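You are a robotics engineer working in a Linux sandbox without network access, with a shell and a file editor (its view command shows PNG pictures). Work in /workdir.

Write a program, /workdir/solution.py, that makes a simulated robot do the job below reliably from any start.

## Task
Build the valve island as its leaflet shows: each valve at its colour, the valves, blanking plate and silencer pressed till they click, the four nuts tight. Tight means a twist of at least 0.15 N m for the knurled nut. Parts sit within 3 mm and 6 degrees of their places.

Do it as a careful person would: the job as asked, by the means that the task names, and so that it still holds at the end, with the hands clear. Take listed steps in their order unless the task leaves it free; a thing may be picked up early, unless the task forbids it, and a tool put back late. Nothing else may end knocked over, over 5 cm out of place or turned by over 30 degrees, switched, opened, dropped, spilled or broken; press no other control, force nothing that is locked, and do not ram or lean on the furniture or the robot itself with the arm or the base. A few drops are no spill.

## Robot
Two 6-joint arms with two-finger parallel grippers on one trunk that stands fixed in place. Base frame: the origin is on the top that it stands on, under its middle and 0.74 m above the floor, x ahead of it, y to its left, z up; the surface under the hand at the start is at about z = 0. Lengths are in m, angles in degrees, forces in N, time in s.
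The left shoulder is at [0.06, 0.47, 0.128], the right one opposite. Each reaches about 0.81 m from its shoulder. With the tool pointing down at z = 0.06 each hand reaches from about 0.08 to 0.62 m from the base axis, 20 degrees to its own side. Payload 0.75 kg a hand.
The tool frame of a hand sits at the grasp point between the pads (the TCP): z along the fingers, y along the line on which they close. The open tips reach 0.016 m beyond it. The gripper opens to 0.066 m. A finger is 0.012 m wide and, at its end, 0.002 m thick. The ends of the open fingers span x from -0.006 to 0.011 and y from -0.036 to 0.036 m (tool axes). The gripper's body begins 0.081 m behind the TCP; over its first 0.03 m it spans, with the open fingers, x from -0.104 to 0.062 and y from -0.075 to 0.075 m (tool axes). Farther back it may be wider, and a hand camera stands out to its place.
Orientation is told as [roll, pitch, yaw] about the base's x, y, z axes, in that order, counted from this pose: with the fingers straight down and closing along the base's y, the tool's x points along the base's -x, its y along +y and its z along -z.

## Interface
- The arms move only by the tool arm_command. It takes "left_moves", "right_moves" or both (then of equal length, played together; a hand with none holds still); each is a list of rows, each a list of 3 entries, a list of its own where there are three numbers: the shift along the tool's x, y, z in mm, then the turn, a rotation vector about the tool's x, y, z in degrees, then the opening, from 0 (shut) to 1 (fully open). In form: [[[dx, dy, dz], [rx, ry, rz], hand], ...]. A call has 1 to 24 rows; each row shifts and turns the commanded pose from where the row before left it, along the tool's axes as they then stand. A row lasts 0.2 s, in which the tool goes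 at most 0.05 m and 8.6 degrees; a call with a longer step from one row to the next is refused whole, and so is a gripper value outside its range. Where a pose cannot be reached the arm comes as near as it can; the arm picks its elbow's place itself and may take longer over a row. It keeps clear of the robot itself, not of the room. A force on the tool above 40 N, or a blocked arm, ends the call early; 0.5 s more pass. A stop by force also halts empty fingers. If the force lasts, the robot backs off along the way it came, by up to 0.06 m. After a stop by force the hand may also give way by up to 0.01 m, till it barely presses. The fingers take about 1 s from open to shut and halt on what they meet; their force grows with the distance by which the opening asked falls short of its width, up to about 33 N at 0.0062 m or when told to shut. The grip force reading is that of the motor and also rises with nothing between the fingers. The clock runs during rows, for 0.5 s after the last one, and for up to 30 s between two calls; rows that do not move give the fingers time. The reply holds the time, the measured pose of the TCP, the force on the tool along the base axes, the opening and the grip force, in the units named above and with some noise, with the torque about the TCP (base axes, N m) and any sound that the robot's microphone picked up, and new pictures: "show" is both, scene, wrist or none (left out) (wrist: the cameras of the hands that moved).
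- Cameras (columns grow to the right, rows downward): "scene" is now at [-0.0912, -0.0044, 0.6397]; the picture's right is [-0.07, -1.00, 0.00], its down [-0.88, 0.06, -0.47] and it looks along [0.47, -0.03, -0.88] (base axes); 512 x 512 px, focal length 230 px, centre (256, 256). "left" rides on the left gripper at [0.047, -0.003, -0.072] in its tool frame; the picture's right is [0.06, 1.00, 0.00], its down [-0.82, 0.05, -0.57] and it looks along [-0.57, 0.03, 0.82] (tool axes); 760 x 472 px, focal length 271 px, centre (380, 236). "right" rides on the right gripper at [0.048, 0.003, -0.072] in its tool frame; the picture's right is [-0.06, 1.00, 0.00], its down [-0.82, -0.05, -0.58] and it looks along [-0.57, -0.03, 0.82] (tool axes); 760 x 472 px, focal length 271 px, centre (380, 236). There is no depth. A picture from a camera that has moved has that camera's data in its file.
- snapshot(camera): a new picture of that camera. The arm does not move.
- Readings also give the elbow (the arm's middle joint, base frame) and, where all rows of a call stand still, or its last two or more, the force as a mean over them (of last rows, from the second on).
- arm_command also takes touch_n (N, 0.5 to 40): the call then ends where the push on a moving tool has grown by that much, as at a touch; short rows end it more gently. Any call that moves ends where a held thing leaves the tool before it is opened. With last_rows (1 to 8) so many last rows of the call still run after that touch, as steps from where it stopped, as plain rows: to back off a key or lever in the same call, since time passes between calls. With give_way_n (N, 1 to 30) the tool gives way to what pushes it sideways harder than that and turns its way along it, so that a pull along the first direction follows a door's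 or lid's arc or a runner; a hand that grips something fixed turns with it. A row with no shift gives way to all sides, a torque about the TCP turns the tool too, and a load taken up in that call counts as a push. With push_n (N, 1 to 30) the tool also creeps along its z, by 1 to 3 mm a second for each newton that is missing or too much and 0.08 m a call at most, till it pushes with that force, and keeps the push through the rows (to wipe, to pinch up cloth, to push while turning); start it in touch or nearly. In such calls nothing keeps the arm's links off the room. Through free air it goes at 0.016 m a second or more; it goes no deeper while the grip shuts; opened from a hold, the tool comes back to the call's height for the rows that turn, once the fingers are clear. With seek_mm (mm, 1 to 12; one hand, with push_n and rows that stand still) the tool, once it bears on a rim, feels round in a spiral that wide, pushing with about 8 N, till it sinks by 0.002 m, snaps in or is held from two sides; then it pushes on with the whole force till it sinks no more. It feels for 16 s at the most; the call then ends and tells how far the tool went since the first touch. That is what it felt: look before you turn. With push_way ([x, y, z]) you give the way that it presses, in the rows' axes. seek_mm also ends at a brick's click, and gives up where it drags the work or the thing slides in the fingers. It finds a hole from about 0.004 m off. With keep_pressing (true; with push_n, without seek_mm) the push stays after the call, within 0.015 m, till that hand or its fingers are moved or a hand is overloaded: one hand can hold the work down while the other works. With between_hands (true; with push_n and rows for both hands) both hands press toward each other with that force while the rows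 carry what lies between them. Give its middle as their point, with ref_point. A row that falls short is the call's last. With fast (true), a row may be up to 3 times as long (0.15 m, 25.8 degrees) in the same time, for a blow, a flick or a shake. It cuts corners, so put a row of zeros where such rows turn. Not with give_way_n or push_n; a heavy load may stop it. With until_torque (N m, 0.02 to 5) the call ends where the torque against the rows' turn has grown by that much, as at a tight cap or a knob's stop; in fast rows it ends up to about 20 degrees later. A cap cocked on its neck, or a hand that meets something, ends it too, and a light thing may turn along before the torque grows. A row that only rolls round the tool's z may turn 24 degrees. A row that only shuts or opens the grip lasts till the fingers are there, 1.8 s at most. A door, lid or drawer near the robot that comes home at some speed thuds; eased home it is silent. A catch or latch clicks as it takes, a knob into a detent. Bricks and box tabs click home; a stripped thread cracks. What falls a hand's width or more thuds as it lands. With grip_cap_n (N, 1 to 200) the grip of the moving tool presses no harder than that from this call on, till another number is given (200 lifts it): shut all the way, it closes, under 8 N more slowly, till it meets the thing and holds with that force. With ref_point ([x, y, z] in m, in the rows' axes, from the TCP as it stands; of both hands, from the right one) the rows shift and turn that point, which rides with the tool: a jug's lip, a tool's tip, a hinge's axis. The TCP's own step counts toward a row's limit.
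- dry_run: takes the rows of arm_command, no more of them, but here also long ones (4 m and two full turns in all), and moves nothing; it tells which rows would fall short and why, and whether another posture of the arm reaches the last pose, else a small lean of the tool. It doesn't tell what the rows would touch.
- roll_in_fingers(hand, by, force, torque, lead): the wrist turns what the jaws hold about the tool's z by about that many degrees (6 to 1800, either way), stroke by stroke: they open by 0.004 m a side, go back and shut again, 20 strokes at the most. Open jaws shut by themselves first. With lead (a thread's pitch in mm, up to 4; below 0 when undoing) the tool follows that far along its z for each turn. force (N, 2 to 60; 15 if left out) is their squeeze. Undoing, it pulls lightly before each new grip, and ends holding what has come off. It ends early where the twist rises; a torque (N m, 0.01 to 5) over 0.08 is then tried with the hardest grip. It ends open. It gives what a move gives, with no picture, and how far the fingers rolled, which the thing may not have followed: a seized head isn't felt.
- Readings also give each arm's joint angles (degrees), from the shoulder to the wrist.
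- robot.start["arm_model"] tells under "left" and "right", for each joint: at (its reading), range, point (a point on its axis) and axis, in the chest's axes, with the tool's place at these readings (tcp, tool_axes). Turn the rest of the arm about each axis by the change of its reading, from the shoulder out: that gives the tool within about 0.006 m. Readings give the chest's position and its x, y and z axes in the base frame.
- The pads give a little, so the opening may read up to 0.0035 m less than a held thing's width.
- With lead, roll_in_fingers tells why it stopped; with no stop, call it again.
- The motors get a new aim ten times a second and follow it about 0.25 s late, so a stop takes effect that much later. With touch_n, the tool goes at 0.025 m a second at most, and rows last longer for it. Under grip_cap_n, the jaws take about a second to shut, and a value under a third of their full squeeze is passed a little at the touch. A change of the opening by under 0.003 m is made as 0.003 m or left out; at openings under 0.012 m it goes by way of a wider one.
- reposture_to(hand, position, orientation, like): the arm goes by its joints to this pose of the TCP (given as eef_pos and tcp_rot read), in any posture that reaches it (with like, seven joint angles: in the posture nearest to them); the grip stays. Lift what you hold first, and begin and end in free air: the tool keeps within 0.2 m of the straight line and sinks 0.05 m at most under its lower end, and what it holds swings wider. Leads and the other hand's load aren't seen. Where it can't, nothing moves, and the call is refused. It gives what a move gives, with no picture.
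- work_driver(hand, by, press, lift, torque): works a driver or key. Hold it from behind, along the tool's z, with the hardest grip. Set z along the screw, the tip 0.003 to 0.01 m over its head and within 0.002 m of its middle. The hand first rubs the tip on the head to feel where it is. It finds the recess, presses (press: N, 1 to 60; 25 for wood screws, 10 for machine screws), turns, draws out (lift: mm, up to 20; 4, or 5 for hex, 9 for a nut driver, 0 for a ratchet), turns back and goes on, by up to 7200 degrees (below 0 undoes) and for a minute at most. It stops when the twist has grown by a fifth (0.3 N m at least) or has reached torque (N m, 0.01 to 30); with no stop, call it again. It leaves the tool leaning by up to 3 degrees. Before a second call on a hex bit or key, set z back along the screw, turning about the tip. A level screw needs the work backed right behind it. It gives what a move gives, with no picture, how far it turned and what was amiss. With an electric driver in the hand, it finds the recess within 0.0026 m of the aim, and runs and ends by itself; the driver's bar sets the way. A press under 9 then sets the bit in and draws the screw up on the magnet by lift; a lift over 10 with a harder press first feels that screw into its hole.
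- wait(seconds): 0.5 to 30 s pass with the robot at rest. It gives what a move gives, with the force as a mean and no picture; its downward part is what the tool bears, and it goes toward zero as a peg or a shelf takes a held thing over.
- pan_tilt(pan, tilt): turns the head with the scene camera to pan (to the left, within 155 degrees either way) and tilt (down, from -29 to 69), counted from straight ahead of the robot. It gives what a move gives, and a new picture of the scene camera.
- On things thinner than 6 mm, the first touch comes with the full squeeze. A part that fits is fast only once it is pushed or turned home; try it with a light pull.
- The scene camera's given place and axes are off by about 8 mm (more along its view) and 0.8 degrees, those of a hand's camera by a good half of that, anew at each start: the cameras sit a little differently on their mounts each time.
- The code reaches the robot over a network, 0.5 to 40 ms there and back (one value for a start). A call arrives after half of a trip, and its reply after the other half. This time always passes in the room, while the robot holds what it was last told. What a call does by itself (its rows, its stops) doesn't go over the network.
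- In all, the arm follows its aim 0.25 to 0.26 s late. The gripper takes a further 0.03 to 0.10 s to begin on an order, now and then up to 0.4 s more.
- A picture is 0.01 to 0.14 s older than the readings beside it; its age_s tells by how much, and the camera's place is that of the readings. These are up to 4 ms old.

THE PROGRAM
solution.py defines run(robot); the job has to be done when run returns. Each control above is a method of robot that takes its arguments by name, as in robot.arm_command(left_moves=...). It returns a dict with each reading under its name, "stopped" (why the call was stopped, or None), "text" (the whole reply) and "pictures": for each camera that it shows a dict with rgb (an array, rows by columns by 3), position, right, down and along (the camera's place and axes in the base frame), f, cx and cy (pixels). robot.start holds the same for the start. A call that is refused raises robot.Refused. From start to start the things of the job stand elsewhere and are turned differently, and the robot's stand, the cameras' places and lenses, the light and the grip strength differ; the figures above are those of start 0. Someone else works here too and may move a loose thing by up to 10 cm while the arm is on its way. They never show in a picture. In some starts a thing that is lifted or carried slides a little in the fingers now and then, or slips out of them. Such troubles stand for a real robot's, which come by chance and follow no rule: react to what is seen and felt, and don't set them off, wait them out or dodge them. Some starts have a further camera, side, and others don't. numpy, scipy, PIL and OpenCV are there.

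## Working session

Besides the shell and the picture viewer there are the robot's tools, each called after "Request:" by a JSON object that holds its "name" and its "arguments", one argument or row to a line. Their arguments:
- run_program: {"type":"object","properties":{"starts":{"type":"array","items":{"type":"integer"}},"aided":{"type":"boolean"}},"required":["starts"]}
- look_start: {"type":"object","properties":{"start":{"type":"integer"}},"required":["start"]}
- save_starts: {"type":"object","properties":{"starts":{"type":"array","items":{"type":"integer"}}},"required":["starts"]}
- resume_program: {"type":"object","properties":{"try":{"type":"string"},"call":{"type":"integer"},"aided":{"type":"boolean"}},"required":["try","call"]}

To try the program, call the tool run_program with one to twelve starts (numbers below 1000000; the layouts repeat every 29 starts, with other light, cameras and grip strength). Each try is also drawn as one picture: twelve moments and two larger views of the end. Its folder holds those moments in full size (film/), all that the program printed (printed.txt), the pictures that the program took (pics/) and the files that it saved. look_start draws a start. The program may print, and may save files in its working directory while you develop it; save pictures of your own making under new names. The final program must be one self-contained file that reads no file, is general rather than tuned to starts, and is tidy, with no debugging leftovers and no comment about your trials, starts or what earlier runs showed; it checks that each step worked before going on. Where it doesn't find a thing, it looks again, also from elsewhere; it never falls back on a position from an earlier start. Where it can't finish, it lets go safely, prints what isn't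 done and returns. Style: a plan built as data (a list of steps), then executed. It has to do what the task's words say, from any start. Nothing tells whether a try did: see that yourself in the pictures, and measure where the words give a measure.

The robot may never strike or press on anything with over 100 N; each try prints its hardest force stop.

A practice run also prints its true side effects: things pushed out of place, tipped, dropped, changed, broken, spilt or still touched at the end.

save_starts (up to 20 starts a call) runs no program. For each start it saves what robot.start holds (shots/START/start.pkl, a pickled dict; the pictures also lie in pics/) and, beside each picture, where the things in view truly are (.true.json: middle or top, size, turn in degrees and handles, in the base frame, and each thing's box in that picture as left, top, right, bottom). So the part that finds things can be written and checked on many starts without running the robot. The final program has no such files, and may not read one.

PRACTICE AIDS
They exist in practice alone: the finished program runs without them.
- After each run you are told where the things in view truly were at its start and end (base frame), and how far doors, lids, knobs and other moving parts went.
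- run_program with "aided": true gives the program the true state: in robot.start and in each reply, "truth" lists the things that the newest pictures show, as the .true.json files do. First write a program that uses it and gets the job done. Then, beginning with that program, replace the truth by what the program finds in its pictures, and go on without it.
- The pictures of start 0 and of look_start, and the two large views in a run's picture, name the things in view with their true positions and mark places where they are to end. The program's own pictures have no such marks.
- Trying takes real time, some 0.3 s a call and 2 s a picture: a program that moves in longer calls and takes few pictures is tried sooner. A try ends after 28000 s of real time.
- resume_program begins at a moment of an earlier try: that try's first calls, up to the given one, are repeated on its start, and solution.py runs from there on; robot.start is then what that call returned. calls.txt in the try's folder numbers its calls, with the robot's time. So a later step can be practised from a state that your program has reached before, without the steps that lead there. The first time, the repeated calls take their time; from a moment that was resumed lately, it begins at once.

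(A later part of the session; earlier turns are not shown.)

Request:
{"name": "resume_program", "arguments": {
  "try": "051_start71",
  "call": 727
}}

```text
start 71: the program ran to its end; ended at 1963 s after 520 calls; force stops 0; side effects: none; picture: runs/052_start71/film.png
truly, at the start (base frame, m): valve manifold middle [0.341, -0.094, 0.025], turned -89.0 degrees; solenoid coil middle [0.478, -0.203, 0.014], turned 64.0 degrees; solenoid coil middle [0.32, -0.586, 0.014], turned -166.0 degrees; solenoid coil middle [0.188, -0.253, 0.014], turned 148.0 degrees; solenoid coil middle [0.399, -0.291, 0.014], turned 87.0 degrees; red valve middle [0.114, 0.225, 0.015], turned -78.0 degrees; knurled nut middle [0.464, -0.032, 0.007], turned -132.0 degrees; green valve middle [0.228, 0.04, 0.015], turned -103.0 degrees; knurled nut middle [0.354, 0.252, 0.007], turned -74.0 degrees; yellow valve middle [0.276, 0.341, 0.015], turned 119.0 degrees; knurled nut middle [0.334, 0.141, 0.007], turned 104.0 degrees; blue valve middle [0.269, 0.144, 0.036], turned -103.0 degrees; knurled nut middle [0.511, 0.309, 0.007], turned -137.0 degrees; silencer middle [0.466, -0.479, 0.009], turned 57.0 degrees; blanking plate middle [0.501, -0.401, 0.01], turned 71.0 degrees; valve island leaflet middle [0.636, -0.131, 0.133], turned -84.0 degrees
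truly, at the end (base frame, m): valve manifold middle [0.341, -0.094, 0.025], turned -89.0 degrees; solenoid coil middle [0.365, -0.132, 0.08], turned -89.0 degrees; solenoid coil middle [0.364, -0.085, 0.08], turned -88.0 degrees; solenoid coil middle [0.363, -0.036, 0.08], turned -89.0 degrees; solenoid coil middle [0.362, 0.012, 0.08], turned -88.0 degrees; red valve middle [0.342, 0.011, 0.07], turned -89.0 degrees; knurled nut middle [0.358, -0.133, 0.101], turned 128.0 degrees; green valve middle [0.343, -0.037, 0.07], turned -89.0 degrees; knurled nut middle [0.358, -0.085, 0.101], turned -146.0 degrees; yellow valve middle [0.344, -0.085, 0.07], turned -89.0 degrees; knurled nut middle [0.357, -0.037, 0.101], turned 119.0 degrees; blue valve middle [0.344, -0.133, 0.07], turned -89.0 degrees; knurled nut middle [0.356, 0.012, 0.101], turned 150.0 degrees; silencer middle [0.354, -0.231, 0.063], turned 141.0 degrees; blanking plate middle [0.345, -0.181, 0.044], turned -89.0 degrees; silencer holder middle [0.38, -0.405, 0.009], turned -90.0 degrees
```

```bash
cd /workdir && sh show.sh 052_start71 | tail -60; cat runs/052_start71/printed.txt
```

```text
#38 slid? 0.77 0.63 [-0.2 -5.4 -3.1 -15.1 0.5 0] held 0.77 72 [0 0.1 -0.1 0.2 0 0] island 0.6 272 [-0.6 -0.1 -0.1 0 0 0.1] rel [-1.2 -1.5 20.3 0.1 0 0.1]
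 entry [-0.1 -0.4 15.8 0 0 -0.1]
 down nut [0 -0.2 7.4 -0.1 0.1 0.1]
#39 island 0.6 333 [-0.5 0.1 -0.1 0 0 0.3]
#40 nut 0.68 [0.4 -0.6] 2.2 [-0.1 0.8 23.2]
 strokes 0.86/0.02
#41 nut 0.67 [-0.4 0] 2.5 [-0.2 -0.9 24.4]
 strokes 1.72/-0.04
#42 nut 0.75 [-0.2 0.7] 2.2 [-0.8 -0.2 24.1]
 strokes 2.58/0.02
#43 nut 0.7 [0 0] 2.1 [-0.1 0.7 24.5]
 strokes 3.44/-0.01
#44 nut 0.71 [-0.1 -0.2] 2.5 [-0.2 0.2 25.7]
 strokes 4.29/0.02
#45 nut 0.67 [0.2 0.2] 2.5 [0.2 0.1 24.2]
 strokes 5.15/0.06
#46 nut 0.69 [0.1 -0.2] 2.2 [0.3 0.1 23.6]
 strokes 5.5/0.02 5.54/0.01 5.58/0.04 5.62/0.05 5.66/0.05 5.69/0.04 5.73/0.03 5.77/0.02 5.81/0.0 5.85/0.04 5.89/0.05 5.93/0.03 5.97/0.03 6.01/0.02
#47 nut 0.63 [-0.1 -0.5] 2.7 [-1.1 0.4 24.2]
 strokes 6.04/0.3 6.06/0.28 6.07/0.25 6.09/0.15 6.11/0.24
#48 nut 0.67 [0.1 0.4] 2.3 [0.2 -0.4 22.8]
#49 island 0.64 410 [-0.7 -0.1 0.1 0 0 0]
 present 0.86 1.72 -1.5
MARK yellow_nut 1715.1
STEP blue nut
#51 identify [62 24 0] coil [49 0 14] [0 4.5] 0.09
#52 identify [50 -2 0] blanking plate [33 -37 10] [0 8.1] 0.17
#53 identify [64 12 0] holder [47 9 9] [0 0.1] 0.14
#55 identify [466 -26 0] nut [467 -31 7] [1 6.4] 0.86
move nut [467 -31 7] right 2.7 23 lean 15 None
#56 identify [408 -36 0] red valve [381 -29 30] [0 0.2] 0.45
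 identify [412 -114 0] yellow valve [423 -114 23] [0 -0.2] 0.0
 identify [412 -180 0] coil [407 -204 14] [0 0.1] 0.12
#57 near 0.93 [-0.5 -0.1 -0.1 0.1 0 0]
#58 gripped 0.94 68 [-0.6 0.1 0.5 0 -0.1 0]
#59 held 0.94 80 [-0.1 0.1 -0.1 -0.1 0 0] island 0.61 187 [-0.8 -0.4 -0.2 0 0 0.1] rel [0.5 1 31.5 -0.2 0 -0.1]
#60 held 0.93 79 [0 0 0 0.1 0 0] island 0.61 179 [-0.7 -0.3 -0.2 0 0 0.1] rel [-0.1 0.9 19.2 0.1 0.1 -0.1]
 entry [-0.5 -0.2 16.1 -0.1 0.1 0.2]
 down nut [0.1 0.3 8.6 0.4 0.3 0.2]
#61 island 0.6 363 [-0.5 -0.4 0 0 0 0.1]
#62 nut 0.65 [0.1 -0.1] 2.3 [1.5 -0.9 23.2]
 strokes 0.86/-0.03
#63 nut 0.76 [-0.1 0.2] 2.3 [-0.3 0.3 25]
 strokes 1.72/-0.0
#64 nut 0.84 [0 0.4] 2.1 [0.4 0 22.8]
 strokes 2.58/-0.03
#65 nut 0.69 [0.3 -0.1] 2.3 [-0.1 0.2 23.6]
 strokes 3.43/0.01
#66 nut 0.81 [-0.6 0.1] 1.9 [-0.4 0.7 24.5]
 strokes 4.29/0.0
#67 nut 0.76 [-0.1 -0.1] 2.2 [-0.4 0.1 25]
 strokes 5.15/0.02
#68 nut 0.7 [0.3 0.1] 2.0 [-0.6 0 23.6]
 strokes 5.5/0.06 5.54/0.06 5.58/0.02 5.62/0.02 5.65/0.05 5.69/0.08 5.73/0.03 5.77/0.01 5.81/0.02 5.85/0.11 5.89/0.05 5.93/0.04 5.97/0.02 6.0/0.15
#69 nut 0.83 [0 -0.3] 2.0 [-0.3 0.1 24]
 strokes 6.04/0.35
#70 nut 0.67 [0 0.6] 2.3 [0.3 -0.7 20.2]
#71 island 0.65 435 [-0.4 -0.3 -0.2 0 0 0.1]
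 present 0.51 1.38 0.22
MARK blue_nut 1955.4
```

View /workdir/runs/052_start71/film.png

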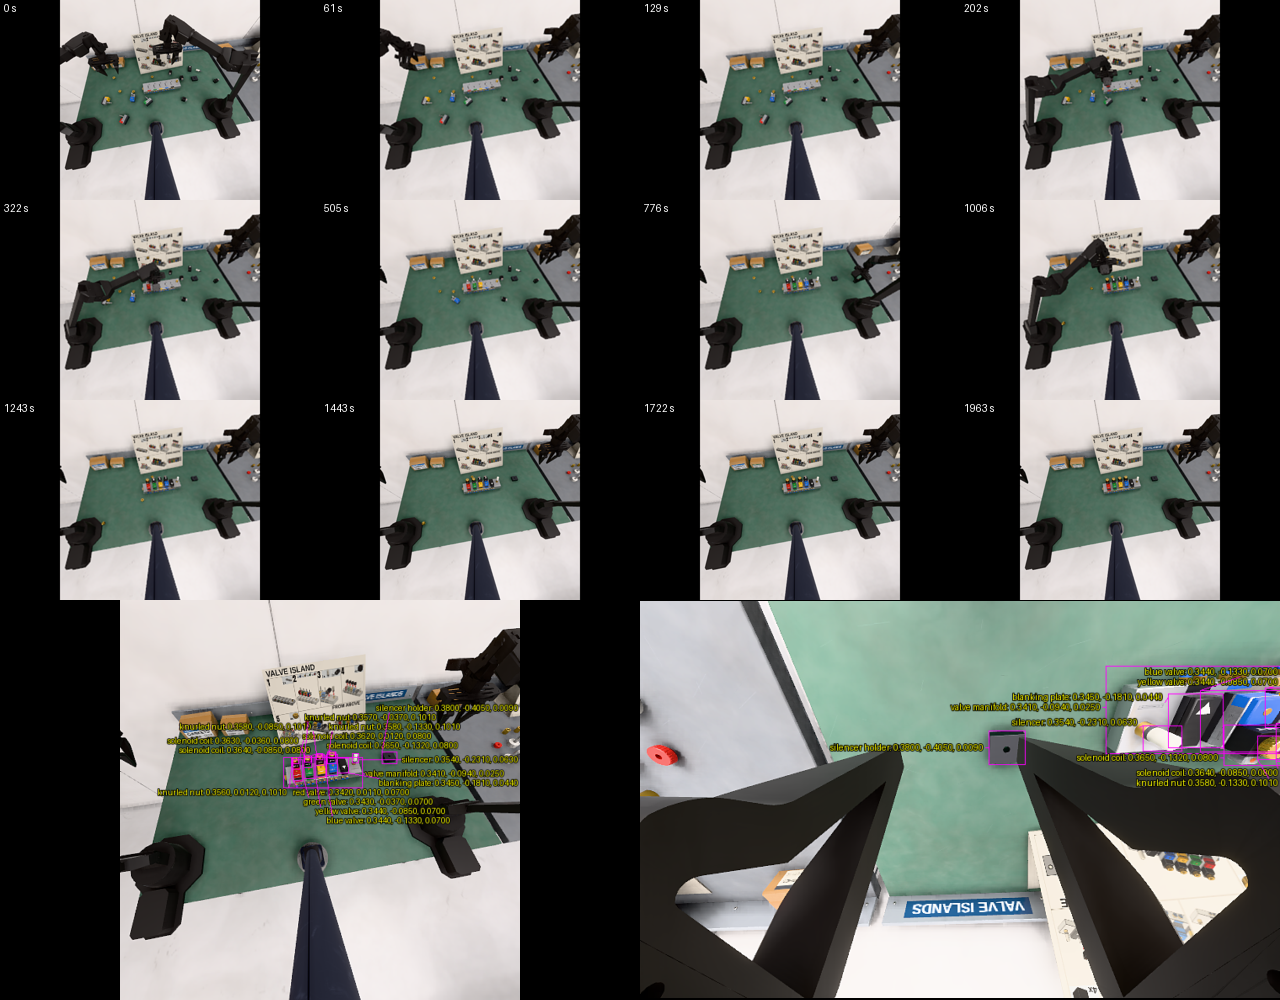

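```bash
cd /workdir && cat src/a_geometry.py src/b_shapes.py
```

```text
"""Builds the valve island.

Lengths are in mm, forces in N, and poses are 4 x 4 matrices in the base frame. The parts are found by
drawing their shapes and comparing the drawings with the pictures. The manifold doubles as the gauge on
which each arm's joint offsets and camera mount are measured before the work begins.
"""
import functools
import itertools
import math
from collections import namedtuple

import cv2
import numpy as np
from scipy.optimize import least_squares
from scipy.spatial.transform import Rotation

cv2.setNumThreads(1)


# ---------------------------------------------------------------- poses

X, Y, Z = np.eye(3)


def rotation(vector):
    """The matrix of a rotation vector in radians."""
    return cv2.Rodrigues(np.array(vector, float))[0]


def turn(axis, degrees):
    """The pose that turns about an axis through the origin."""
    return pose(axes=rotation(np.asarray(axis) * math.radians(degrees)))


def pose(place=(0, 0, 0), axes=np.eye(3)):
    matrix = np.eye(4)
    matrix[:3, :3], matrix[:3, 3] = axes, place
    return matrix


def inverse(matrix):
    return pose(-matrix[:3, :3].T @ matrix[:3, 3], matrix[:3, :3].T)


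def apply(matrix, points):
    return np.asarray(points) @ matrix[:3, :3].T + matrix[:3, 3]


def as_pose(six):
    """The pose of a shift and a rotation vector."""
    return pose(six[:3], rotation(six[3:]))


def as_six(matrix):
    return np.r_[matrix[:3, 3], Rotation.from_matrix(matrix[:3, :3]).as_rotvec()]


def norm(vectors):
    return np.linalg.norm(vectors, axis=-1)


def unit(vectors):
    return vectors / (norm(vectors)[..., None] + 1e-12)


def angle(a, b):
    """The angle between two directions, in degrees."""
    return math.degrees(math.acos(np.clip(unit(a) @ unit(b), -1, 1)))


def lattice(radius, spacing, u, v):
    """Shifts along two directions that fill a square."""
    ticks = np.arange(-(radius // spacing), radius // spacing + 1) * spacing
    return np.array([a * u + b * v for a in ticks for b in ticks])


def apart(a, b, points):
    """How far the points of a thing lie apart at most between two of its poses."""
    return norm(apply(a, points) - apply(b, points)).max()


def heading(direction):
    return math.degrees(math.atan2(direction[1], direction[0]))


# ---------------------------------------------------------------- the arms' kinematics

SHOULDER = {"left": pose([60, 470, 128]), "right": pose([60, -470, 128])}
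JOINT_SIGNS = {"left": np.array([-1, 1, 1, -1, 1, -1]), "right": np.ones(6)}
UPPER_ARM, FOREARM, HAND = np.array([59.55, 0, 300]), 300.0, 200.0
TOOL_ON_FLANGE = np.array([[0, 0, 1.0], [0, 1, 0], [-1, 0, 0]])
FINGERS_DOWN = np.diag([-1.0, 1, -1])
JOINT_LIMITS = np.radians([[-165, -95, 22, -150, 12, -170], [165, 67, 170, 150, 123, 170]])


def chain(shoulder, joints):
    """The tool's pose, and the places of the elbow and the wrist."""
    waist = rotation(Z * joints[0])
    upper = waist @ rotation(Y * joints[1])
    fore = upper @ rotation(Y * (joints[2] - math.pi / 2))
    rolled = fore @ rotation(X * joints[3])
    hand = rolled @ rotation(Y * joints[4])
    elbow = upper @ UPPER_ARM
    wrist = elbow + fore[:, 0] * FOREARM
    tool = pose(wrist + hand[:, 0] * HAND, hand @ rotation(X * joints[5]) @ TOOL_ON_FLANGE)
    return shoulder @ tool, apply(shoulder, elbow), apply(shoulder, wrist)


def forward(shoulder, joints):
    return chain(shoulder, joints)[0]


def backward(shoulder, tools):
    """The joint angles, elbow up, for one pose of the tool or an array of them; nan beyond the reach."""
    tools = inverse(shoulder) @ tools
    wrist = tools[..., :3, 3] - HAND * tools[..., :3, 2]
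    upper, span = norm(UPPER_ARM), norm(wrist)
    span = np.where((span > 20) & (span < upper + FOREARM), span, np.nan)
    crook = math.atan2(UPPER_ARM[0], UPPER_ARM[2])
    waist = np.arctan2(wrist[..., 1], wrist[..., 0])
    lift = (np.arctan2(norm(wrist[..., :2]), wrist[..., 2]) - crook
            - np.arccos((upper ** 2 + span ** 2 - FOREARM ** 2) / (2 * upper * span)))
    elbow = math.pi + crook - np.arccos((upper ** 2 + FOREARM ** 2 - span ** 2) / (2 * upper * FOREARM))
    pitch = lift + elbow - math.pi / 2
    ahead = np.stack([np.cos(waist) * np.cos(pitch), np.sin(waist) * np.cos(pitch), -np.sin(pitch)], -1)
    left = np.stack([-np.sin(waist), np.cos(waist), 0 * waist], -1)
    m = np.stack([ahead, left, np.cross(ahead, left)], -2) @ tools[..., :3, :3] @ TOOL_ON_FLANGE.T
    return np.stack([waist, lift, elbow, np.arctan2(m[..., 1, 0], -m[..., 2, 0]),
                     np.arccos(np.clip(m[..., 0, 0], -1, 1)), np.arctan2(m[..., 0, 1], m[..., 0, 2])], -1)


def slack(joints):
    """How far the joint that is nearest to its limit is from it, in degrees; below zero where it can't be."""
    room = np.minimum(joints - JOINT_LIMITS[0], JOINT_LIMITS[1] - joints).min(-1)
    return np.degrees(np.nan_to_num(room, nan=-1))


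# ---------------------------------------------------------------- the shapes of the things

# A paint is the colour of a face that looks up and that of an upright one, which mirrors the mat.
MAT = np.array([70, 112, 90], np.float32)
PAINT = {
    "black": ((42, 40, 42), (20, 27, 24)), "hole": ((10, 12, 10), (10, 12, 10)),
    "silver": ((165, 165, 165), (70, 88, 78)), "steel": ((175, 175, 172), (140, 145, 140)),
    "grey": ((130, 130, 132), (85, 95, 90)), "collar": ((85, 85, 87), (55, 62, 58)),
    "white": ((215, 212, 200), (150, 160, 145)), "brass": ((200, 155, 55), (100, 90, 25)),
    "orange": ((235, 110, 55), (170, 85, 40)), "red": ((210, 45, 38), (135, 35, 28)),
    "green": ((45, 150, 62), (22, 100, 35)), "yellow": ((235, 180, 45), (160, 130, 25)),
    "blue": ((35, 105, 210), (18, 72, 135)),
}
# Eight corners, the four lower ones first; a radius makes it an upright rod; exact: its edges are fitted.
Solid = namedtuple("Solid", "corners radius paint exact")
FACES = np.array([(0, 1, 2, 3), (4, 5, 6, 7), (0, 1, 5, 4), (1, 2, 6, 5), (2, 3, 7, 6), (3, 0, 4, 7)])
EDGES = [(4, 5), (5, 6), (6, 7), (7, 4), (0, 1), (1, 2), (2, 3), (3, 0), (0, 4), (1, 5), (2, 6), (3, 7)]


def prism(outline, z, paint, exact=True, radius=0):
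    return Solid(np.array([(x, y, level) for level in z for x, y in outline], float), radius, paint, exact)


def box(x, y, z, paint, exact=True, radius=0):
    return prism([(x[0], y[0]), (x[1], y[0]), (x[1], y[1]), (x[0], y[1])], z, paint, exact, radius)


def rod(x, y, radius, z, paint, exact=True):
    return box((x - radius, x + radius), (y - radius, y + radius), z, paint, exact, radius)


def decal(level):
    """The heights of a print on a face."""
    return level, level + 0.05


def hull(solid):
    """Sixteen points that span the solid."""
    if not solid.radius:
        return np.vstack([solid.corners] * 2)
    x, y, _ = solid.corners.mean(0)
    return np.array([(x + solid.radius * math.cos(a), y + solid.radius * math.sin(a), z)
                     for z in solid.corners[[0, 4], 2] for a in np.arange(8) * math.pi / 4])


class Shape:
    """Convex solids in a thing's own frame: they can be drawn, and give points along their edges."""

    def __init__(self, solids, spacing=2.0):
        self.solids, self.spacing = solids, spacing
        corners = np.array([s.corners for s in solids])
        self.low, self.high = corners.min(1), corners.max(1)
        self.centres = corners.mean(1)
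        self.middle = (self.low.min(0) + self.high.max(0)) / 2
        self.size = self.high.max(0) - self.low.min(0)
        faces = corners[:, FACES]
        normals = unit(np.cross(faces[:, :, 2] - faces[:, :, 0], faces[:, :, 3] - faces[:, :, 1]))
        self.normals = normals * np.sign((normals * (faces.mean(2) - self.centres[:, None])).sum(2))[..., None]
        self.levels = (self.normals * faces.mean(2)).sum(2)
        self.radii = np.array([s.radius for s in solids], float)
        self.paints = np.array([PAINT[s.paint] for s in solids], np.float32)
        self.bulky = self.high[:, 2] - self.low[:, 2] > 0.5
        self.hulls = np.array([hull(s) for s, bulky in zip(solids, self.bulky) if bulky])
        self.corners = self.hulls.reshape(-1, 3)
        rows = [row for index, s in enumerate(solids) if s.exact for row in self._edges_of(index, s)]
        self.edges = np.array(rows).reshape(-1, 7)

    def _edges_of(self, index, solid):
        if solid.radius:
            count = max(8, round(2 * math.pi * solid.radius / self.spacing))
            for z in (self.high[index, 2], self.low[index, 2])[:1 + int(self.bulky[index])]:
                for a in np.arange(count) * 2 * math.pi / count:
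                    out = np.array([math.cos(a), math.sin(a), 0])
                    yield (*(np.r_[self.centres[index, :2], z] + solid.radius * out), -out[1], out[0], 0, index)
            return
        for i, j in EDGES[:12 if self.bulky[index] else 4]:
            a, b = solid.corners[[i, j]]
            count = int(norm(b - a) / self.spacing)
            for share in np.linspace(0, 1, count + 1)[1:-1]:
                yield (*(a + (b - a) * share), *unit(b - a), index)

    def outline(self, eye):
        """Rows of point, tangent and solid along all edges, with the rods' outlines as seen from the eye."""
        rows = [self.edges]
        for index in np.flatnonzero((self.radii > 0) & self.bulky):
            toward, radius = (eye - self.centres[index])[:2], self.radii[index]
            if self.solids[index].exact and norm(toward) > 1.5 * radius:
                for sign in (-1, 1):
                    a = math.atan2(toward[1], toward[0]) + sign * math.acos(radius / norm(toward))
                    x, y = self.centres[index, :2] + radius * np.array([math.cos(a), math.sin(a)])
                    heights = np.arange(self.low[index, 2] + 1, self.high[index, 2] - 0.9, self.spacing)
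                    rows += [[(x, y, z, 0, 0, 1, index)] for z in heights]
        return np.vstack(rows)

    def hit(self, eye, rays):
        """For each ray: how far along it the shape begins (inf if nowhere), the solid there and its normal."""
        toward = (rays @ self.normals.reshape(-1, 3).T).reshape(len(rays), -1, 6).astype(np.float32)
        toward[np.abs(toward) < 1e-9] = 1e-9
        reach = (self.levels - self.normals @ eye).astype(np.float32) / toward
        entries = np.where(toward < 0, reach, -np.inf)
        face = entries.argmax(2)
        enter, leave = entries.max(2), np.where(toward > 0, reach, np.inf).min(2)
        round_ = np.flatnonzero(self.radii)
        if len(round_):
            offset = eye[:2] - self.centres[round_, :2]
            a, b = (rays[:, :2] ** 2).sum(1)[:, None] + 1e-12, rays[:, :2] @ offset.T
            root = b * b - a * ((offset ** 2).sum(1) - self.radii[round_] ** 2)
            half = np.sqrt(np.maximum(root, 0))
            near = np.where(root > 0, (-b - half) / a, np.inf)
            face[:, round_] = np.where(near > enter[:, round_], 6, face[:, round_])
            enter[:, round_] = np.maximum(enter[:, round_], near)
            leave[:, round_] = np.minimum(leave[:, round_], (-b + half) / a)
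        enter[(enter >= leave) | (enter <= 0)] = np.inf
        solid = enter.argmin(1)
        every = np.arange(len(rays))
        depth, face = enter[every, solid], face[every, solid]
        normal = self.normals[solid, face % 6]
        wall = (face == 6) & np.isfinite(depth)
        normal[wall] = unit((eye + rays[wall] * depth[wall, None] - self.centres[solid[wall]]) * [1, 1, 0])
        return depth, solid, normal

    def clearance(self, points):
        """How far each point is from the boxes round the solids."""
        gaps = np.maximum(self.low[self.bulky] - points[:, None], points[:, None] - self.high[self.bulky])
        return (norm(np.maximum(gaps, 0)) + np.minimum(gaps.max(2), 0)).min(1)


TOP = 34.0  # the manifold's top above the table
STATIONS = {"red": -110, "green": -62, "yellow": -14, "blue": 34, "black": 82}
PORT = np.array([132, 8, 49.5])
PIN_HEIGHT, STEM_Y, BODY_TOP, STEM_TOP, COIL_HEIGHT = 10.0, 14.0, 32.0, 72.0, 28.0
VALVES = [f"{paint} valve" for paint in ("red", "green", "yellow", "blue")]


def manifold_shape():
    solids = [box((-154.2, 154.2), (-41.5, 41.5), (0, TOP), "silver"),
              box((-165, -154), (-8, 8), (9, 25), "brass", False),
              rod(*PORT[:2], 9.4, (TOP, PORT[2]), "brass"), rod(*PORT[:2], 4.5, decal(PORT[2]), "hole", False)]
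    for paint, x in STATIONS.items():
        solids += [box((x - 14, x + 14), (-41.5, -32.8), decal(TOP), paint),
                   box((x - 16, x + 16), (-49, -41.5), (11, 23), "collar", False)]
        solids += [rod(x - 4, y, 3, decal(TOP), "hole") for y in (-9, 0, 9)]
        solids += [rod(x + dx, y, 3, (TOP, TOP + PIN_HEIGHT), "steel", False) for dx, y in ((0, -20), (7, 20))]
    return Shape(solids, 4.0)


def valve_shape(paint):
    return Shape([box((-14.9, 14.9), (-30, 30), (0, 11.5), "black"), box((-14.9, 14.9), (-30, 30), (11.5, 31.5), "silver"),
                  box((-15.1, 15.1), (-30.1, -19.5), (13, 30.5), paint, False),
                  box((-14, 14), (-29.7, -2.6), (31.5, 41), paint), rod(0, -16.1, 3.9, decal(41.8), "brass"),
                  rod(0, STEM_Y, 4.35, (31.5, 60), "steel"), rod(0, STEM_Y, 3.9, (60, STEM_TOP), "steel")], 1.5)


def leaflet_shape(length):
    """The leaning sheet, as strips so that the boxes round them follow it, and its stand."""
    strips = [box((-210, 210), (0, 2), (low, min(low + 35, length)), "white") for low in range(0, length, 35)]
    strips = [strip._replace(corners=apply(turn(X, -27), strip.corners)) for strip in strips]
    return Shape(strips + [box((-210, 210), (9, 0.64 * length), (0, 15), "white", False)], 8.0)


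SHAPES = {
    "manifold": manifold_shape(),
    **{kind: valve_shape(kind.split()[0]) for kind in VALVES},
    "blanking plate": Shape([box((-14.8, 14.8), (-29.9, 29.9), (0, 19.3), "black"),
                             prism([(-8.3, -11.8), (8.3, -11.8), (0.05, -25.3), (-0.05, -25.3)], decal(20.6), "white")], 1.5),
    "silencer": Shape([rod(0, 0, 3.7, (0.5, 14.5), "collar"), rod(0, 0, 8.8, (14.5, 21.8), "collar"),
                       rod(0, 0, 8.6, (21.8, 53.3), "white")], 1.5),
    "coil": Shape([box((-13.9, 13.9), (-13.9, 13.9), (0, COIL_HEIGHT), "black"),
                   rod(0, 0, 5.05, decal(COIL_HEIGHT), "hole"), rod(0, 0, 5.05, decal(-0.05), "hole"),
                   box((-8.3, 8.3), (13.9, 25.7), (5, 24.5), "grey"), rod(0, 19.9, 2.8, decal(25.5), "orange")], 1.5),
    "nut": Shape([rod(0, 0, 11.25, (3.5, 13.9), "brass"), rod(0, 0, 8, (0, 3.5), "brass", False),
                  rod(0, 0, 4.1, decal(14), "hole"), rod(0, 0, 4.1, decal(-0.05), "hole")], 1.0),
    "holder": Shape([box((-25, 25), (-22.4, 22.4), (0, 18), "black"), rod(0, 0, 4.6, decal(18), "hole")]),
    "leaflet": leaflet_shape(297), "leaflet's foot": leaflet_shape(70),
}
FEET = [((-15, 0), 55), ((60, 470), 108), ((60, -470), 108)]  # where the robot stands on the mat
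ROUND = ("nut", "silencer")
# For each kind of loose thing, the directions in its own frame that may point up: the usual ones, the others.
UPS = {
    **{kind: ([Z, X, -X], [Y, -Y, np.array([0, 35, -40])]) for kind in VALVES},
    "blanking plate": ([Z], [-Z, X, -X, Y, -Y]), "coil": ([Z], [-Z, X, -X, Y]),
    "silencer": ([Y], [-Z]), "nut": ([Z], [-Z, Y]), "holder": ([Z], []),
}


def resting(kind, up):
    """The pose in which the thing lies on the table with that side up and its middle over the origin."""
    shape, axis = SHAPES[kind], np.cross(up, Z)
    turned = turn(unit(axis) if norm(axis) > 1e-6 else X, angle(up, Z))
    middle = apply(turned, shape.middle)
    return pose([-middle[0], -middle[1], -apply(turned, shape.corners)[:, 2].min()]) @ turned


@functools.cache
def island_shape(mounted):
    """The manifold with the parts of these steps on it."""
    parts = [solid._replace(corners=solid.corners + step.seat) for step in mounted for solid in SHAPES[step.kind].solids]
    return Shape(SHAPES["manifold"].solids + parts, 4.0)


def fingers_shape(gap):
    """The two fingers in the tool's frame: a wedge each, and its bulky root."""
    solids = []
    for s in (-1, 1):
        y = s * gap / 2
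        wedge = [(18.8, y + s * 3.8, -39.4), (-20.5, y + s * 3.5, -39.4), (-20.5, y + s * 20.5, -39.4),
                 (18.8, y + s * 20.8, -39.4), (7.3, y - s * 0.6, 15.5), (-2.8, y - s * 0.6, 15.9),
                 (-2.8, y + s * 0.4, 15.9), (7.3, y + s * 0.4, 15.5)]
        solids += [Solid(np.array(wedge), 0, "black", True),
                   box((-30, 29), sorted((y + s * 2.5, y + s * 25)), (-70, -38), "black", False)]
    return Shape(solids, 1.5)
```

```bash
cd /workdir && cat src/c_vision.py
```

```text
# ---------------------------------------------------------------- seeing

Body = namedtuple("Body", "shape pose")
Edges = namedtuple("Edges", "points tangents change")  # in a body's own frame
Fit = namedtuple("Fit", "pose quality count sharpness")


class View:
    """A picture with its camera's pose. The fingers, if they show, hide what lies behind them."""

    def __init__(self, picture, camera, fingers=None):
        self.rgb, self.f = picture["rgb"], picture["f"]
        self.centre = np.array([picture["cx"], picture["cy"]]) - 0.5
        self.camera, self.hiding = camera, [fingers] if fingers else []

    @property
    def eye(self):
        return self.camera[:3, 3]

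    def pixels(self, points):
        local = apply(inverse(self.camera), points)
        return local[..., :2] / np.maximum(local[..., 2:], 1) * self.f + self.centre

    def rays(self, pixels):
        flat = (np.asarray(pixels, float) - self.centre) / self.f
        return np.concatenate([flat, np.ones_like(flat[..., :1])], -1) @ self.camera[:3, :3].T

    def at_height(self, pixels, z):
        rays = self.rays(pixels)
        return self.eye + rays * ((z - self.eye[2]) / np.minimum(rays[..., 2:], -1e-3))

    def looks_down_on(self, point):
        return angle(self.eye - point, Z) < 48

    def shows(self, pixels, margin=2):
        return ((pixels > margin) & (pixels < np.array(self.rgb.shape[1::-1]) - 1 - margin)).all(-1)

    def cover(self, bodies, margin=0):
        """The part of the picture that the bodies take up, with a margin in pixels."""
        mask = np.zeros(self.rgb.shape[:2], np.uint8)
        for shape, where in bodies:
            for corners in apply(where, shape.hulls):
                ahead = (corners - self.eye) @ self.camera[:3, 2] > 5
                if ahead.sum() > 2:
                    outline = np.clip(self.pixels(corners[ahead]), -5000, 5000).round().astype(np.int32)
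                    cv2.fillConvexPoly(mask, cv2.convexHull(outline), 1)
        return cv2.dilate(mask, np.ones((2 * margin + 1, 2 * margin + 1)))

    def covers(self, bodies, pixels, margin=0):
        return cv2.remap(self.cover(bodies, margin), pixels.astype(np.float32), None, cv2.INTER_NEAREST) > 0

    def colours(self, pixels, blur=0.0):
        image = self.rgb.astype(np.float32)
        if blur > 0.4:
            image = cv2.GaussianBlur(image, (0, 0), blur)
        return cv2.remap(image, pixels.astype(np.float32), None, cv2.INTER_CUBIC, borderMode=cv2.BORDER_REPLICATE)


def told_camera(picture):
    axes = Rotation.from_matrix(np.array([picture["right"], picture["down"], picture["along"]]).T).as_matrix()
    return pose(np.array(picture["position"]) * 1000, axes)


def draw(bodies, eye, rays):
    """For each ray: the body that it meets first (-1 for the mat), the solid in it, and the colour there."""
    nearest = np.full(len(rays), np.inf)
    body, solid, colour = np.full(len(rays), -1), np.zeros(len(rays), int), np.tile(MAT, (len(rays), 1))
    for index, (shape, where) in enumerate(bodies):
        origin, local = apply(inverse(where), eye), rays @ where[:3, :3]
        near = np.flatnonzero(norm(np.cross(shape.middle - origin, unit(local))) < norm(shape.size) / 2)
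        if len(near):
            depth, solids, normals = shape.hit(origin, local[near])
            first = depth < nearest[near]
            near, solids = near[first], solids[first]
            up = np.clip(normals[first] @ where[2, :3], 0, 1)[:, None]
            nearest[near], body[near], solid[near] = depth[first], index, solids
            colour[near] = shape.paints[solids, 0] * up + shape.paints[solids, 1] * (1 - up)
    return body, solid, colour


def contrast(rgb):
    """Brightness and two hues, each counted from the mat's."""
    def measures(colour):
        total = colour.sum(-1) + 30
        return np.stack([np.log(total), 2.5 * (colour[..., 0] - colour[..., 1]) / total,
                         2.5 * (colour[..., 2] - colour[..., 1]) / total], -1)
    return np.clip(measures(np.maximum(rgb, 0)) - measures(MAT), -1.2, 1.2).astype(np.float32)


def mat_colour(colours):
    """The mat's colour among these: the commonest of the greenish ones."""
    share = colours[:, 1] / np.maximum(colours[:, [0, 2]].mean(1) + 5, 1)
    greenish = colours[(share > 1.08) & (share < 2.2) & (colours[:, 1] > 30)]
    return np.maximum(np.median(greenish if len(greenish) > 20 else colours, 0), 5)


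def search(view, shape, poses, radius, others=(), cells=36, rim=3, weights=(1, 1, 1)):
    """Slides a drawing of the shape in each pose over the table; gives (likeness, pose), the best first."""
    middle = np.mean([apply(p, shape.middle) for p in poses], 0)
    distance = norm(middle - view.eye)
    step = max(norm(shape.size) / cells, 0.7 * distance / view.f)
    corners = np.vstack([apply(p, shape.corners) for p in poses]) - view.eye
    cast = view.eye + corners * (middle[2] - view.eye[2]) / np.minimum(corners[:, 2:], -1)
    inner, slide = min(math.ceil(np.abs(cast - middle).max() / step) + rim, 2 * cells), math.ceil(radius / step)
    ticks = np.arange(-inner - slide, inner + slide + 1) * step
    grid = middle + ticks[None, :, None] * X + ticks[:, None, None] * Y
    pixels, rays = view.pixels(grid), grid - view.eye
    zoom = step * view.f / distance
    colours = view.colours(pixels, 0.4 * zoom)
    clear = view.shows(pixels) & ~view.covers(view.hiding, pixels, 4)
    if clear.sum() < 100:
        return [(0.0, poses[0])]
    seen = contrast(colours * MAT / mat_colour(colours[clear])) * np.float32(weights)
    clear &= ~view.covers(others, pixels, 1)
    seen *= clear[..., None]
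    energy, results = (seen ** 2).sum(2), []
    patch = rays[slide:-slide, slide:-slide]
    for where in poses:
        body, _, colour = draw([Body(shape, where)], view.eye, patch.reshape(-1, 3))
        drawn = contrast(cv2.GaussianBlur(colour.reshape(patch.shape), (0, 0), max(0.6, 0.7 / zoom))) * np.float32(weights)
        mask = cv2.dilate((body == 0).reshape(patch.shape[:2]).astype(np.float32), np.ones((2 * rim + 1,) * 2))
        own = (drawn ** 2).sum(2)
        shown = cv2.matchTemplate(clear.astype(np.float32), own, cv2.TM_CCORR)
        around = cv2.matchTemplate(energy, mask, cv2.TM_CCORR)
        spread = np.maximum(around, 0.2 * own.sum()) * (0.7 * np.maximum(shown, 0) + 0.3 * own.sum())
        likeness = cv2.matchTemplate(seen, drawn, cv2.TM_CCORR) / np.sqrt(spread + 1e-6)
        _, best, _, (column, row) = cv2.minMaxLoc(likeness)
        results.append((best, pose([(column - slide) * step, (row - slide) * step, 0]) @ where))
    return sorted(results, key=lambda result: -result[0])


def visible_edges(view, body, others, faint=False):
    """The body's edges that show, and the change of colour across them; with the faint ones, no change is foretold."""
    shape, where = body
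    eye = apply(inverse(where), view.eye)
    rows = shape.outline(eye)
    pixels = view.pixels(apply(where, rows[:, :3]))
    lengthwise = view.pixels(apply(where, rows[:, :3] + rows[:, 3:6])) - pixels
    distances = norm(rows[:, :3] - eye)
    keep = view.shows(pixels, 6) & (norm(lengthwise) > 0.3 * view.f / distances)
    if faint:
        keep &= shape.hit(eye, unit(rows[:, :3] - eye))[0] > distances - 1.5
    rows, pixels = rows[keep], pixels[keep]
    across = crosswise(view, where, Edges(rows[:, :3], rows[:, 3:6], None))
    rays = view.rays(np.vstack([pixels + offset * across for offset in (-1.2, 1.2, -3.5, 3.5)]))
    met, solid, colour = (a.reshape(4, len(pixels), *a.shape[1:]) for a in draw([body, *others, *view.hiding], view.eye, rays))
    change = colour[1] - colour[0]
    keep = ((met[:2] == 0) & (solid[:2] == rows[:, 6])).any(0) & (met < 1).all(0)
    if not faint:
        keep &= norm(change) > 0.3 * ((colour[0] + colour[1]).mean(1) / 2 + 25)
        keep &= norm(colour[2] - colour[0]) + norm(colour[3] - colour[1]) < 0.8 * norm(change)
    return Edges(rows[keep, :3], rows[keep, 3:6], change[keep] * (not faint))


def trace(view, body):
    """The body's edges just where this picture shows them, so that the least slip tells in a later one."""
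    edges = visible_edges(view, body, [], faint=True)
    if not len(edges.points):
        return edges
    points, across = apply(body.pose, edges.points), crosswise(view, body.pose, edges)
    pixels, depths = view.pixels(points), (points - view.eye) @ view.camera[:3, 2:3]
    offsets, strength = nearest_edges(view, pixels, across, edges.change, 2)
    points = apply(inverse(body.pose), view.eye + depths * view.rays(pixels + offsets[:, None] * across))
    return Edges(*(column[strength > 0.2] for column in edges._replace(points=points)))


def fit(view, body, looseness, ranges, others=(), axes=np.eye(3), traced=None):
    """Moves the body till its edges, or the traced ones, lie on the picture's; ranges: how far off to look for them.

    looseness: how far it may be off along and about the axes, in mm and degrees.
    The result holds the pose, the share of edge points that were found, their number, and
    the matrix that weighs an error of that pose in its own frame.
    """
    frame = pose(apply(body.pose, body.shape.middle), axes)
    prior = np.diag(1 / np.r_[looseness[:3], np.radians(looseness[3:])] ** 2)
    six, where = np.zeros(6), body.pose
    for reach in ranges:
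        edges = traced or visible_edges(view, Body(body.shape, where), others)
        if len(edges.points) < 12:
            return Fit(body.pose, 0.0, 0, np.zeros((6, 6)))
        pixels, across = view.pixels(apply(where, edges.points)), crosswise(view, where, edges)
        offsets, strength = nearest_edges(view, pixels, across, edges.change, reach)
        targets, points = pixels + offsets[:, None] * across, apply(inverse(frame) @ body.pose, edges.points)

        def misses(values):
            return ((view.pixels(apply(frame @ as_pose(values), points)) - targets) * across).sum(1)

        for width in np.array([1.0, 0.5, 0.25, 0.2]) * reach:
            miss = misses(six)
            slopes = np.array([(misses(six + nudge) - miss) * 1e4 for nudge in np.eye(6) * 1e-4]).T
            weights = strength / (1 + (miss / width) ** 2) ** 2
            normal = slopes.T @ (slopes * weights[:, None])
            six = six - np.linalg.solve(normal + prior, slopes.T @ (weights * miss) + prior @ six)
        where = frame @ as_pose(six) @ inverse(frame) @ body.pose
    found = (np.abs(misses(six)) < 1.0) & (strength > (0.12 if traced else 0.25))
    carry = np.array([as_six(inverse(frame) @ where @ as_pose(nudge) @ inverse(where) @ frame) * 1e4
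                      for nudge in np.eye(6) * 1e-4]).T
    return Fit(where, found.mean(), int(found.sum()), carry.T @ normal @ carry)


def sweep(view, where, edges, frame, shifts, axis, turns):
    """The pose, after one of these shifts and turns in the frame, at which the edges lie best on the picture's."""
    edges = Edges(*(column[::2] for column in edges))
    if len(edges.points) < 6:
        return where
    across = 1.5 * crosswise(view, where, edges)
    turned = np.array([frame @ turn(axis, degrees) @ inverse(frame) @ where for degrees in turns])
    shifts = np.asarray(shifts) @ frame[:3, :3].T
    pixels = view.pixels(np.array([apply(each, edges.points) for each in turned])[:, None] + shifts[:, None])
    before, after = (view.colours((pixels + side * across).reshape(-1, len(across), 2), 1.2) for side in (-1, 1))
    rise = after - before
    clarity = np.minimum(norm(rise) / ((before + after).mean(2) / 2 + 25), 0.5) * ((rise * edges.change).sum(2) >= 0)
    best_turn, best_shift = divmod(clarity.sum(1).argmax(), len(shifts))
    return pose(shifts[best_shift]) @ turned[best_turn]


def crosswise(view, where, edges):
    """The directions in the picture that cross the edges of a body in that pose."""
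    here, ahead = (view.pixels(apply(where, edges.points + share * edges.tangents)) for share in (0, 0.1))
    return unit(ahead - here) @ np.array([[0, 1], [-1, 0]])


def nearest_edges(view, pixels, across, change, reach):
    """How far across from each pixel the picture changes colour in the way expected, and how clearly."""
    steps = np.arange(-reach - 1.5, reach + 1.6, 0.5)
    colours = view.colours(pixels[:, None] + steps[None, :, None] * across[:, None], 0.7 if reach < 6 else 1.0)
    rise = colours[:, 4:] - colours[:, :-4]
    level = (colours[:, 4:] + colours[:, :-4]).mean(2) / 2 + 25
    size = norm(rise) * ((rise * change[:, None]).sum(2) >= 0)
    offsets = steps[3:-3]
    peak = (size[:, 1:-1] >= size[:, :-2]) & (size[:, 1:-1] > size[:, 2:])
    clarity = np.minimum(size / level, 0.5)[:, 1:-1] * 2 * peak
    best = (clarity * np.exp(-0.5 * (offsets / (0.7 * reach)) ** 2)).argmax(1)
    every = np.arange(len(pixels))
    before, top, after = size[every, best], size[every, best + 1], size[every, best + 2]
    fine = np.clip(0.25 * (after - before) / np.maximum(2 * top - before - after, 1e-3), -0.25, 0.25)
    return offsets[best] + fine, clarity[every, best]


def patches(view, known, reach):
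    """Places on the mat, within reach of the camera, where it shows something other than the known bodies."""
    grid = np.stack([*np.meshgrid(np.arange(-40, 640, 2.0), np.arange(-660, 660, 2.0)), np.full((660, 340), 10.0)], -1)
    pixels = view.pixels(grid)
    usable = (view.shows(pixels) & (norm(grid - view.eye) < reach) & ((grid - view.eye) @ view.camera[:3, 2] > 10)
              & ~view.covers(list(known) + view.hiding, pixels, round(8 * view.f / view.eye[2])))
    for foot, radius in FEET:
        usable &= norm(grid[..., :2] - foot) > radius
    if usable.sum() < 500:
        return []
    colours = np.clip(view.colours(pixels, 0.7), 0, 255)
    mat = mat_colour(colours[usable])
    green = opened(usable & (norm(contrast(colours * MAT / mat)[..., 1:]) < 0.17), 9)
    if not green.any():
        return []
    usable &= cv2.fillConvexPoly(np.zeros_like(green), cv2.convexHull(cv2.findNonZero(green)), 1) > 0
    filled = np.where(usable[..., None], colours, mat)
    around = cv2.medianBlur(filled.astype(np.uint8), 75) + np.float32(1)
    odd = usable & (norm(contrast(filled * MAT / around) * [0.45, 1, 1]) > 0.24)
    odd = opened(cv2.morphologyEx(odd.astype(np.uint8), cv2.MORPH_CLOSE, np.ones((5, 5))), 5)
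    count, labels, stats, _ = cv2.connectedComponentsWithStats(odd)
    depth = cv2.distanceTransform(odd, cv2.DIST_L2, 3)
    return [grid.reshape(-1, 3)[(depth * (labels == label)).argmax()] * [1, 1, 0]
            for label in sorted(range(1, count), key=lambda label: -stats[label, 4]) if stats[label, 4] > 50]


def opened(mask, width):
    """The mask without what is narrower than that."""
    return cv2.morphologyEx(mask.astype(np.uint8), cv2.MORPH_OPEN, np.ones((width, width)))


def visibility(view, body, others):
    """The share of the body that the picture shows."""
    corners = body.shape.corners
    points = apply(body.pose, corners + 0.1 * (np.repeat(body.shape.hulls.mean(1), 16, 0) - corners))
    first = draw([body, *others, *view.hiding], view.eye, points - view.eye)[0]
    return np.mean(view.shows(view.pixels(points)) & ((points - view.eye) @ view.camera[:3, 2] > 10) & (first == 0))


def pixels_round(view, body):
    """A grid of pixels, a millimetre apart at the body, that covers it and a rim round it."""
    pixels = np.clip(view.pixels(apply(body.pose, body.shape.corners)), 0, view.rgb.shape[1::-1])
    step = view.f / norm(apply(body.pose, body.shape.middle) - view.eye)
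    ticks = [np.arange(low - 12 * step, high + 12 * step, step) for low, high in zip(pixels.min(0), pixels.max(0))]
    return np.stack(np.meshgrid(*ticks), -1)


def presence(view, body, others):
    """The share of the body's place that looks more like the body than like a gap."""
    grid = pixels_round(view, body)
    rays = view.rays(grid).reshape(-1, 3)
    met, _, there = draw([body, *others, *view.hiding], view.eye, rays)
    there, gone = contrast(there), contrast(draw([*others, *view.hiding], view.eye, rays)[2])
    seen = contrast(view.colours(grid, 0.7).reshape(-1, 3) * MAT / mat_colour(view.rgb[::8, ::8].reshape(-1, 3) + 0.0))
    telling = view.shows(grid).ravel() & (met == 0) & (norm(there - gone) > 0.6)
    return (norm(seen - there) < norm(seen - gone))[telling].sum() / max(telling.sum(), 1)


def fit_on_seat(view, body, others, play):
    """Fits a body that sits on its seat, where it may be turned by so many degrees."""
    edges = visible_edges(view, body, others, faint=True)
    rough = sweep(view, body.pose, edges, body.pose, lattice(0.5, 0.5, X, Y), Z, np.arange(-play, play + 1, 1.5))
    return fit(view, Body(body.shape, rough), [0.5, 0.5, 0.3, 0.2, 0.2, 3], (3, 2), others, traced=edges)


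def evidence(view, body, others):
    """For each square millimetre of the body that shows: how much more like its paint it is than like the mat."""
    grid = pixels_round(view, body)
    met, _, paints = draw([body, *others, *view.hiding], view.eye, view.rays(grid).reshape(-1, 3))
    shown, colours = view.shows(grid).ravel(), view.colours(grid, 0.7).reshape(-1, 3)
    own, bare = shown & (met == 0), shown & (met < 0)
    if not own.any() or not bare.any():
        return np.zeros(1)
    seen, drawn = contrast(colours[own] * MAT / mat_colour(colours[bare])), contrast(paints[own])
    light, hue, paint_hue = seen[:, 0], seen[:, 1:], 0.75 * drawn[:, 1:]
    shadow_hue = np.clip(hue, 0.25 * np.minimum(light, 0)[:, None], 0)
    from_mat = (norm(hue - shadow_hue) / 0.07) ** 2 + (light / np.where(light > 0, 0.35, 0.7)) ** 2
    from_paint = (norm(hue - paint_hue) / (0.12 + 0.3 * norm(paint_hue))) ** 2 + ((light - drawn[:, 0]) / 0.6) ** 2
    return np.exp(-from_paint / 2) - np.exp(-from_mat / 2)


def shows_collar(view, nut):
    """Whether the face of a nut that looks toward the camera has the step of its collar, rather than being flat."""
    face = nut @ pose(Z * SHAPES["nut"].size[2] * ((view.eye - nut[:3, 3]) @ nut[:3, 2] > 0))
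    radii = np.arange(5.7, 9.5, 0.4)
    spokes = [[(r * math.cos(a), r * math.sin(a), 0) for r in radii] for a in np.radians(range(0, 360, 15))]
    light = np.log(np.maximum(view.colours(view.pixels(apply(face, spokes)), 0.5).sum(2), 0) + 30).T
    slope, base = np.polyfit(radii, light, 1)
    return np.percentile((light - base - slope * radii[:, None]).std(0), 60) > 0.035


Match = namedtuple("Match", "likeness kind pose")


def recognise(view, place, others, upset):
    """The kinds and resting poses that are most like what the picture shows near the place, the best first."""
    rough, weights = [], (0.4 if view.hiding else 1, 1, 1)
    for kind in UPS:
        for up in UPS[kind][0] + UPS[kind][1] * (kind in upset):
            yaws = [0] if kind in ROUND and abs(up[2]) == 1 else range(0, 360, 30)
            poses = [pose(place) @ turn(Z, yaw) @ resting(kind, up) for yaw in yaws]
            rough += [Match(likeness, kind, where)
                      for likeness, where in search(view, SHAPES[kind], poses, 32, others, 22, 3, weights)[:2]]
    fine = []
    for _, kind, where in sorted(rough, key=lambda match: -match.likeness)[:5]:
        about = pose(apply(where, SHAPES[kind].middle))
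        poses = [about @ turn(Z, yaw) @ inverse(about) @ where for yaw in range(-15, 16, 5)]
        likeness, where = search(view, SHAPES[kind], poses, 8, others, 44, 5, weights)[0]
        fine.append(Match(likeness, kind, where))
    return sorted(fine, key=lambda match: -match.likeness)
```

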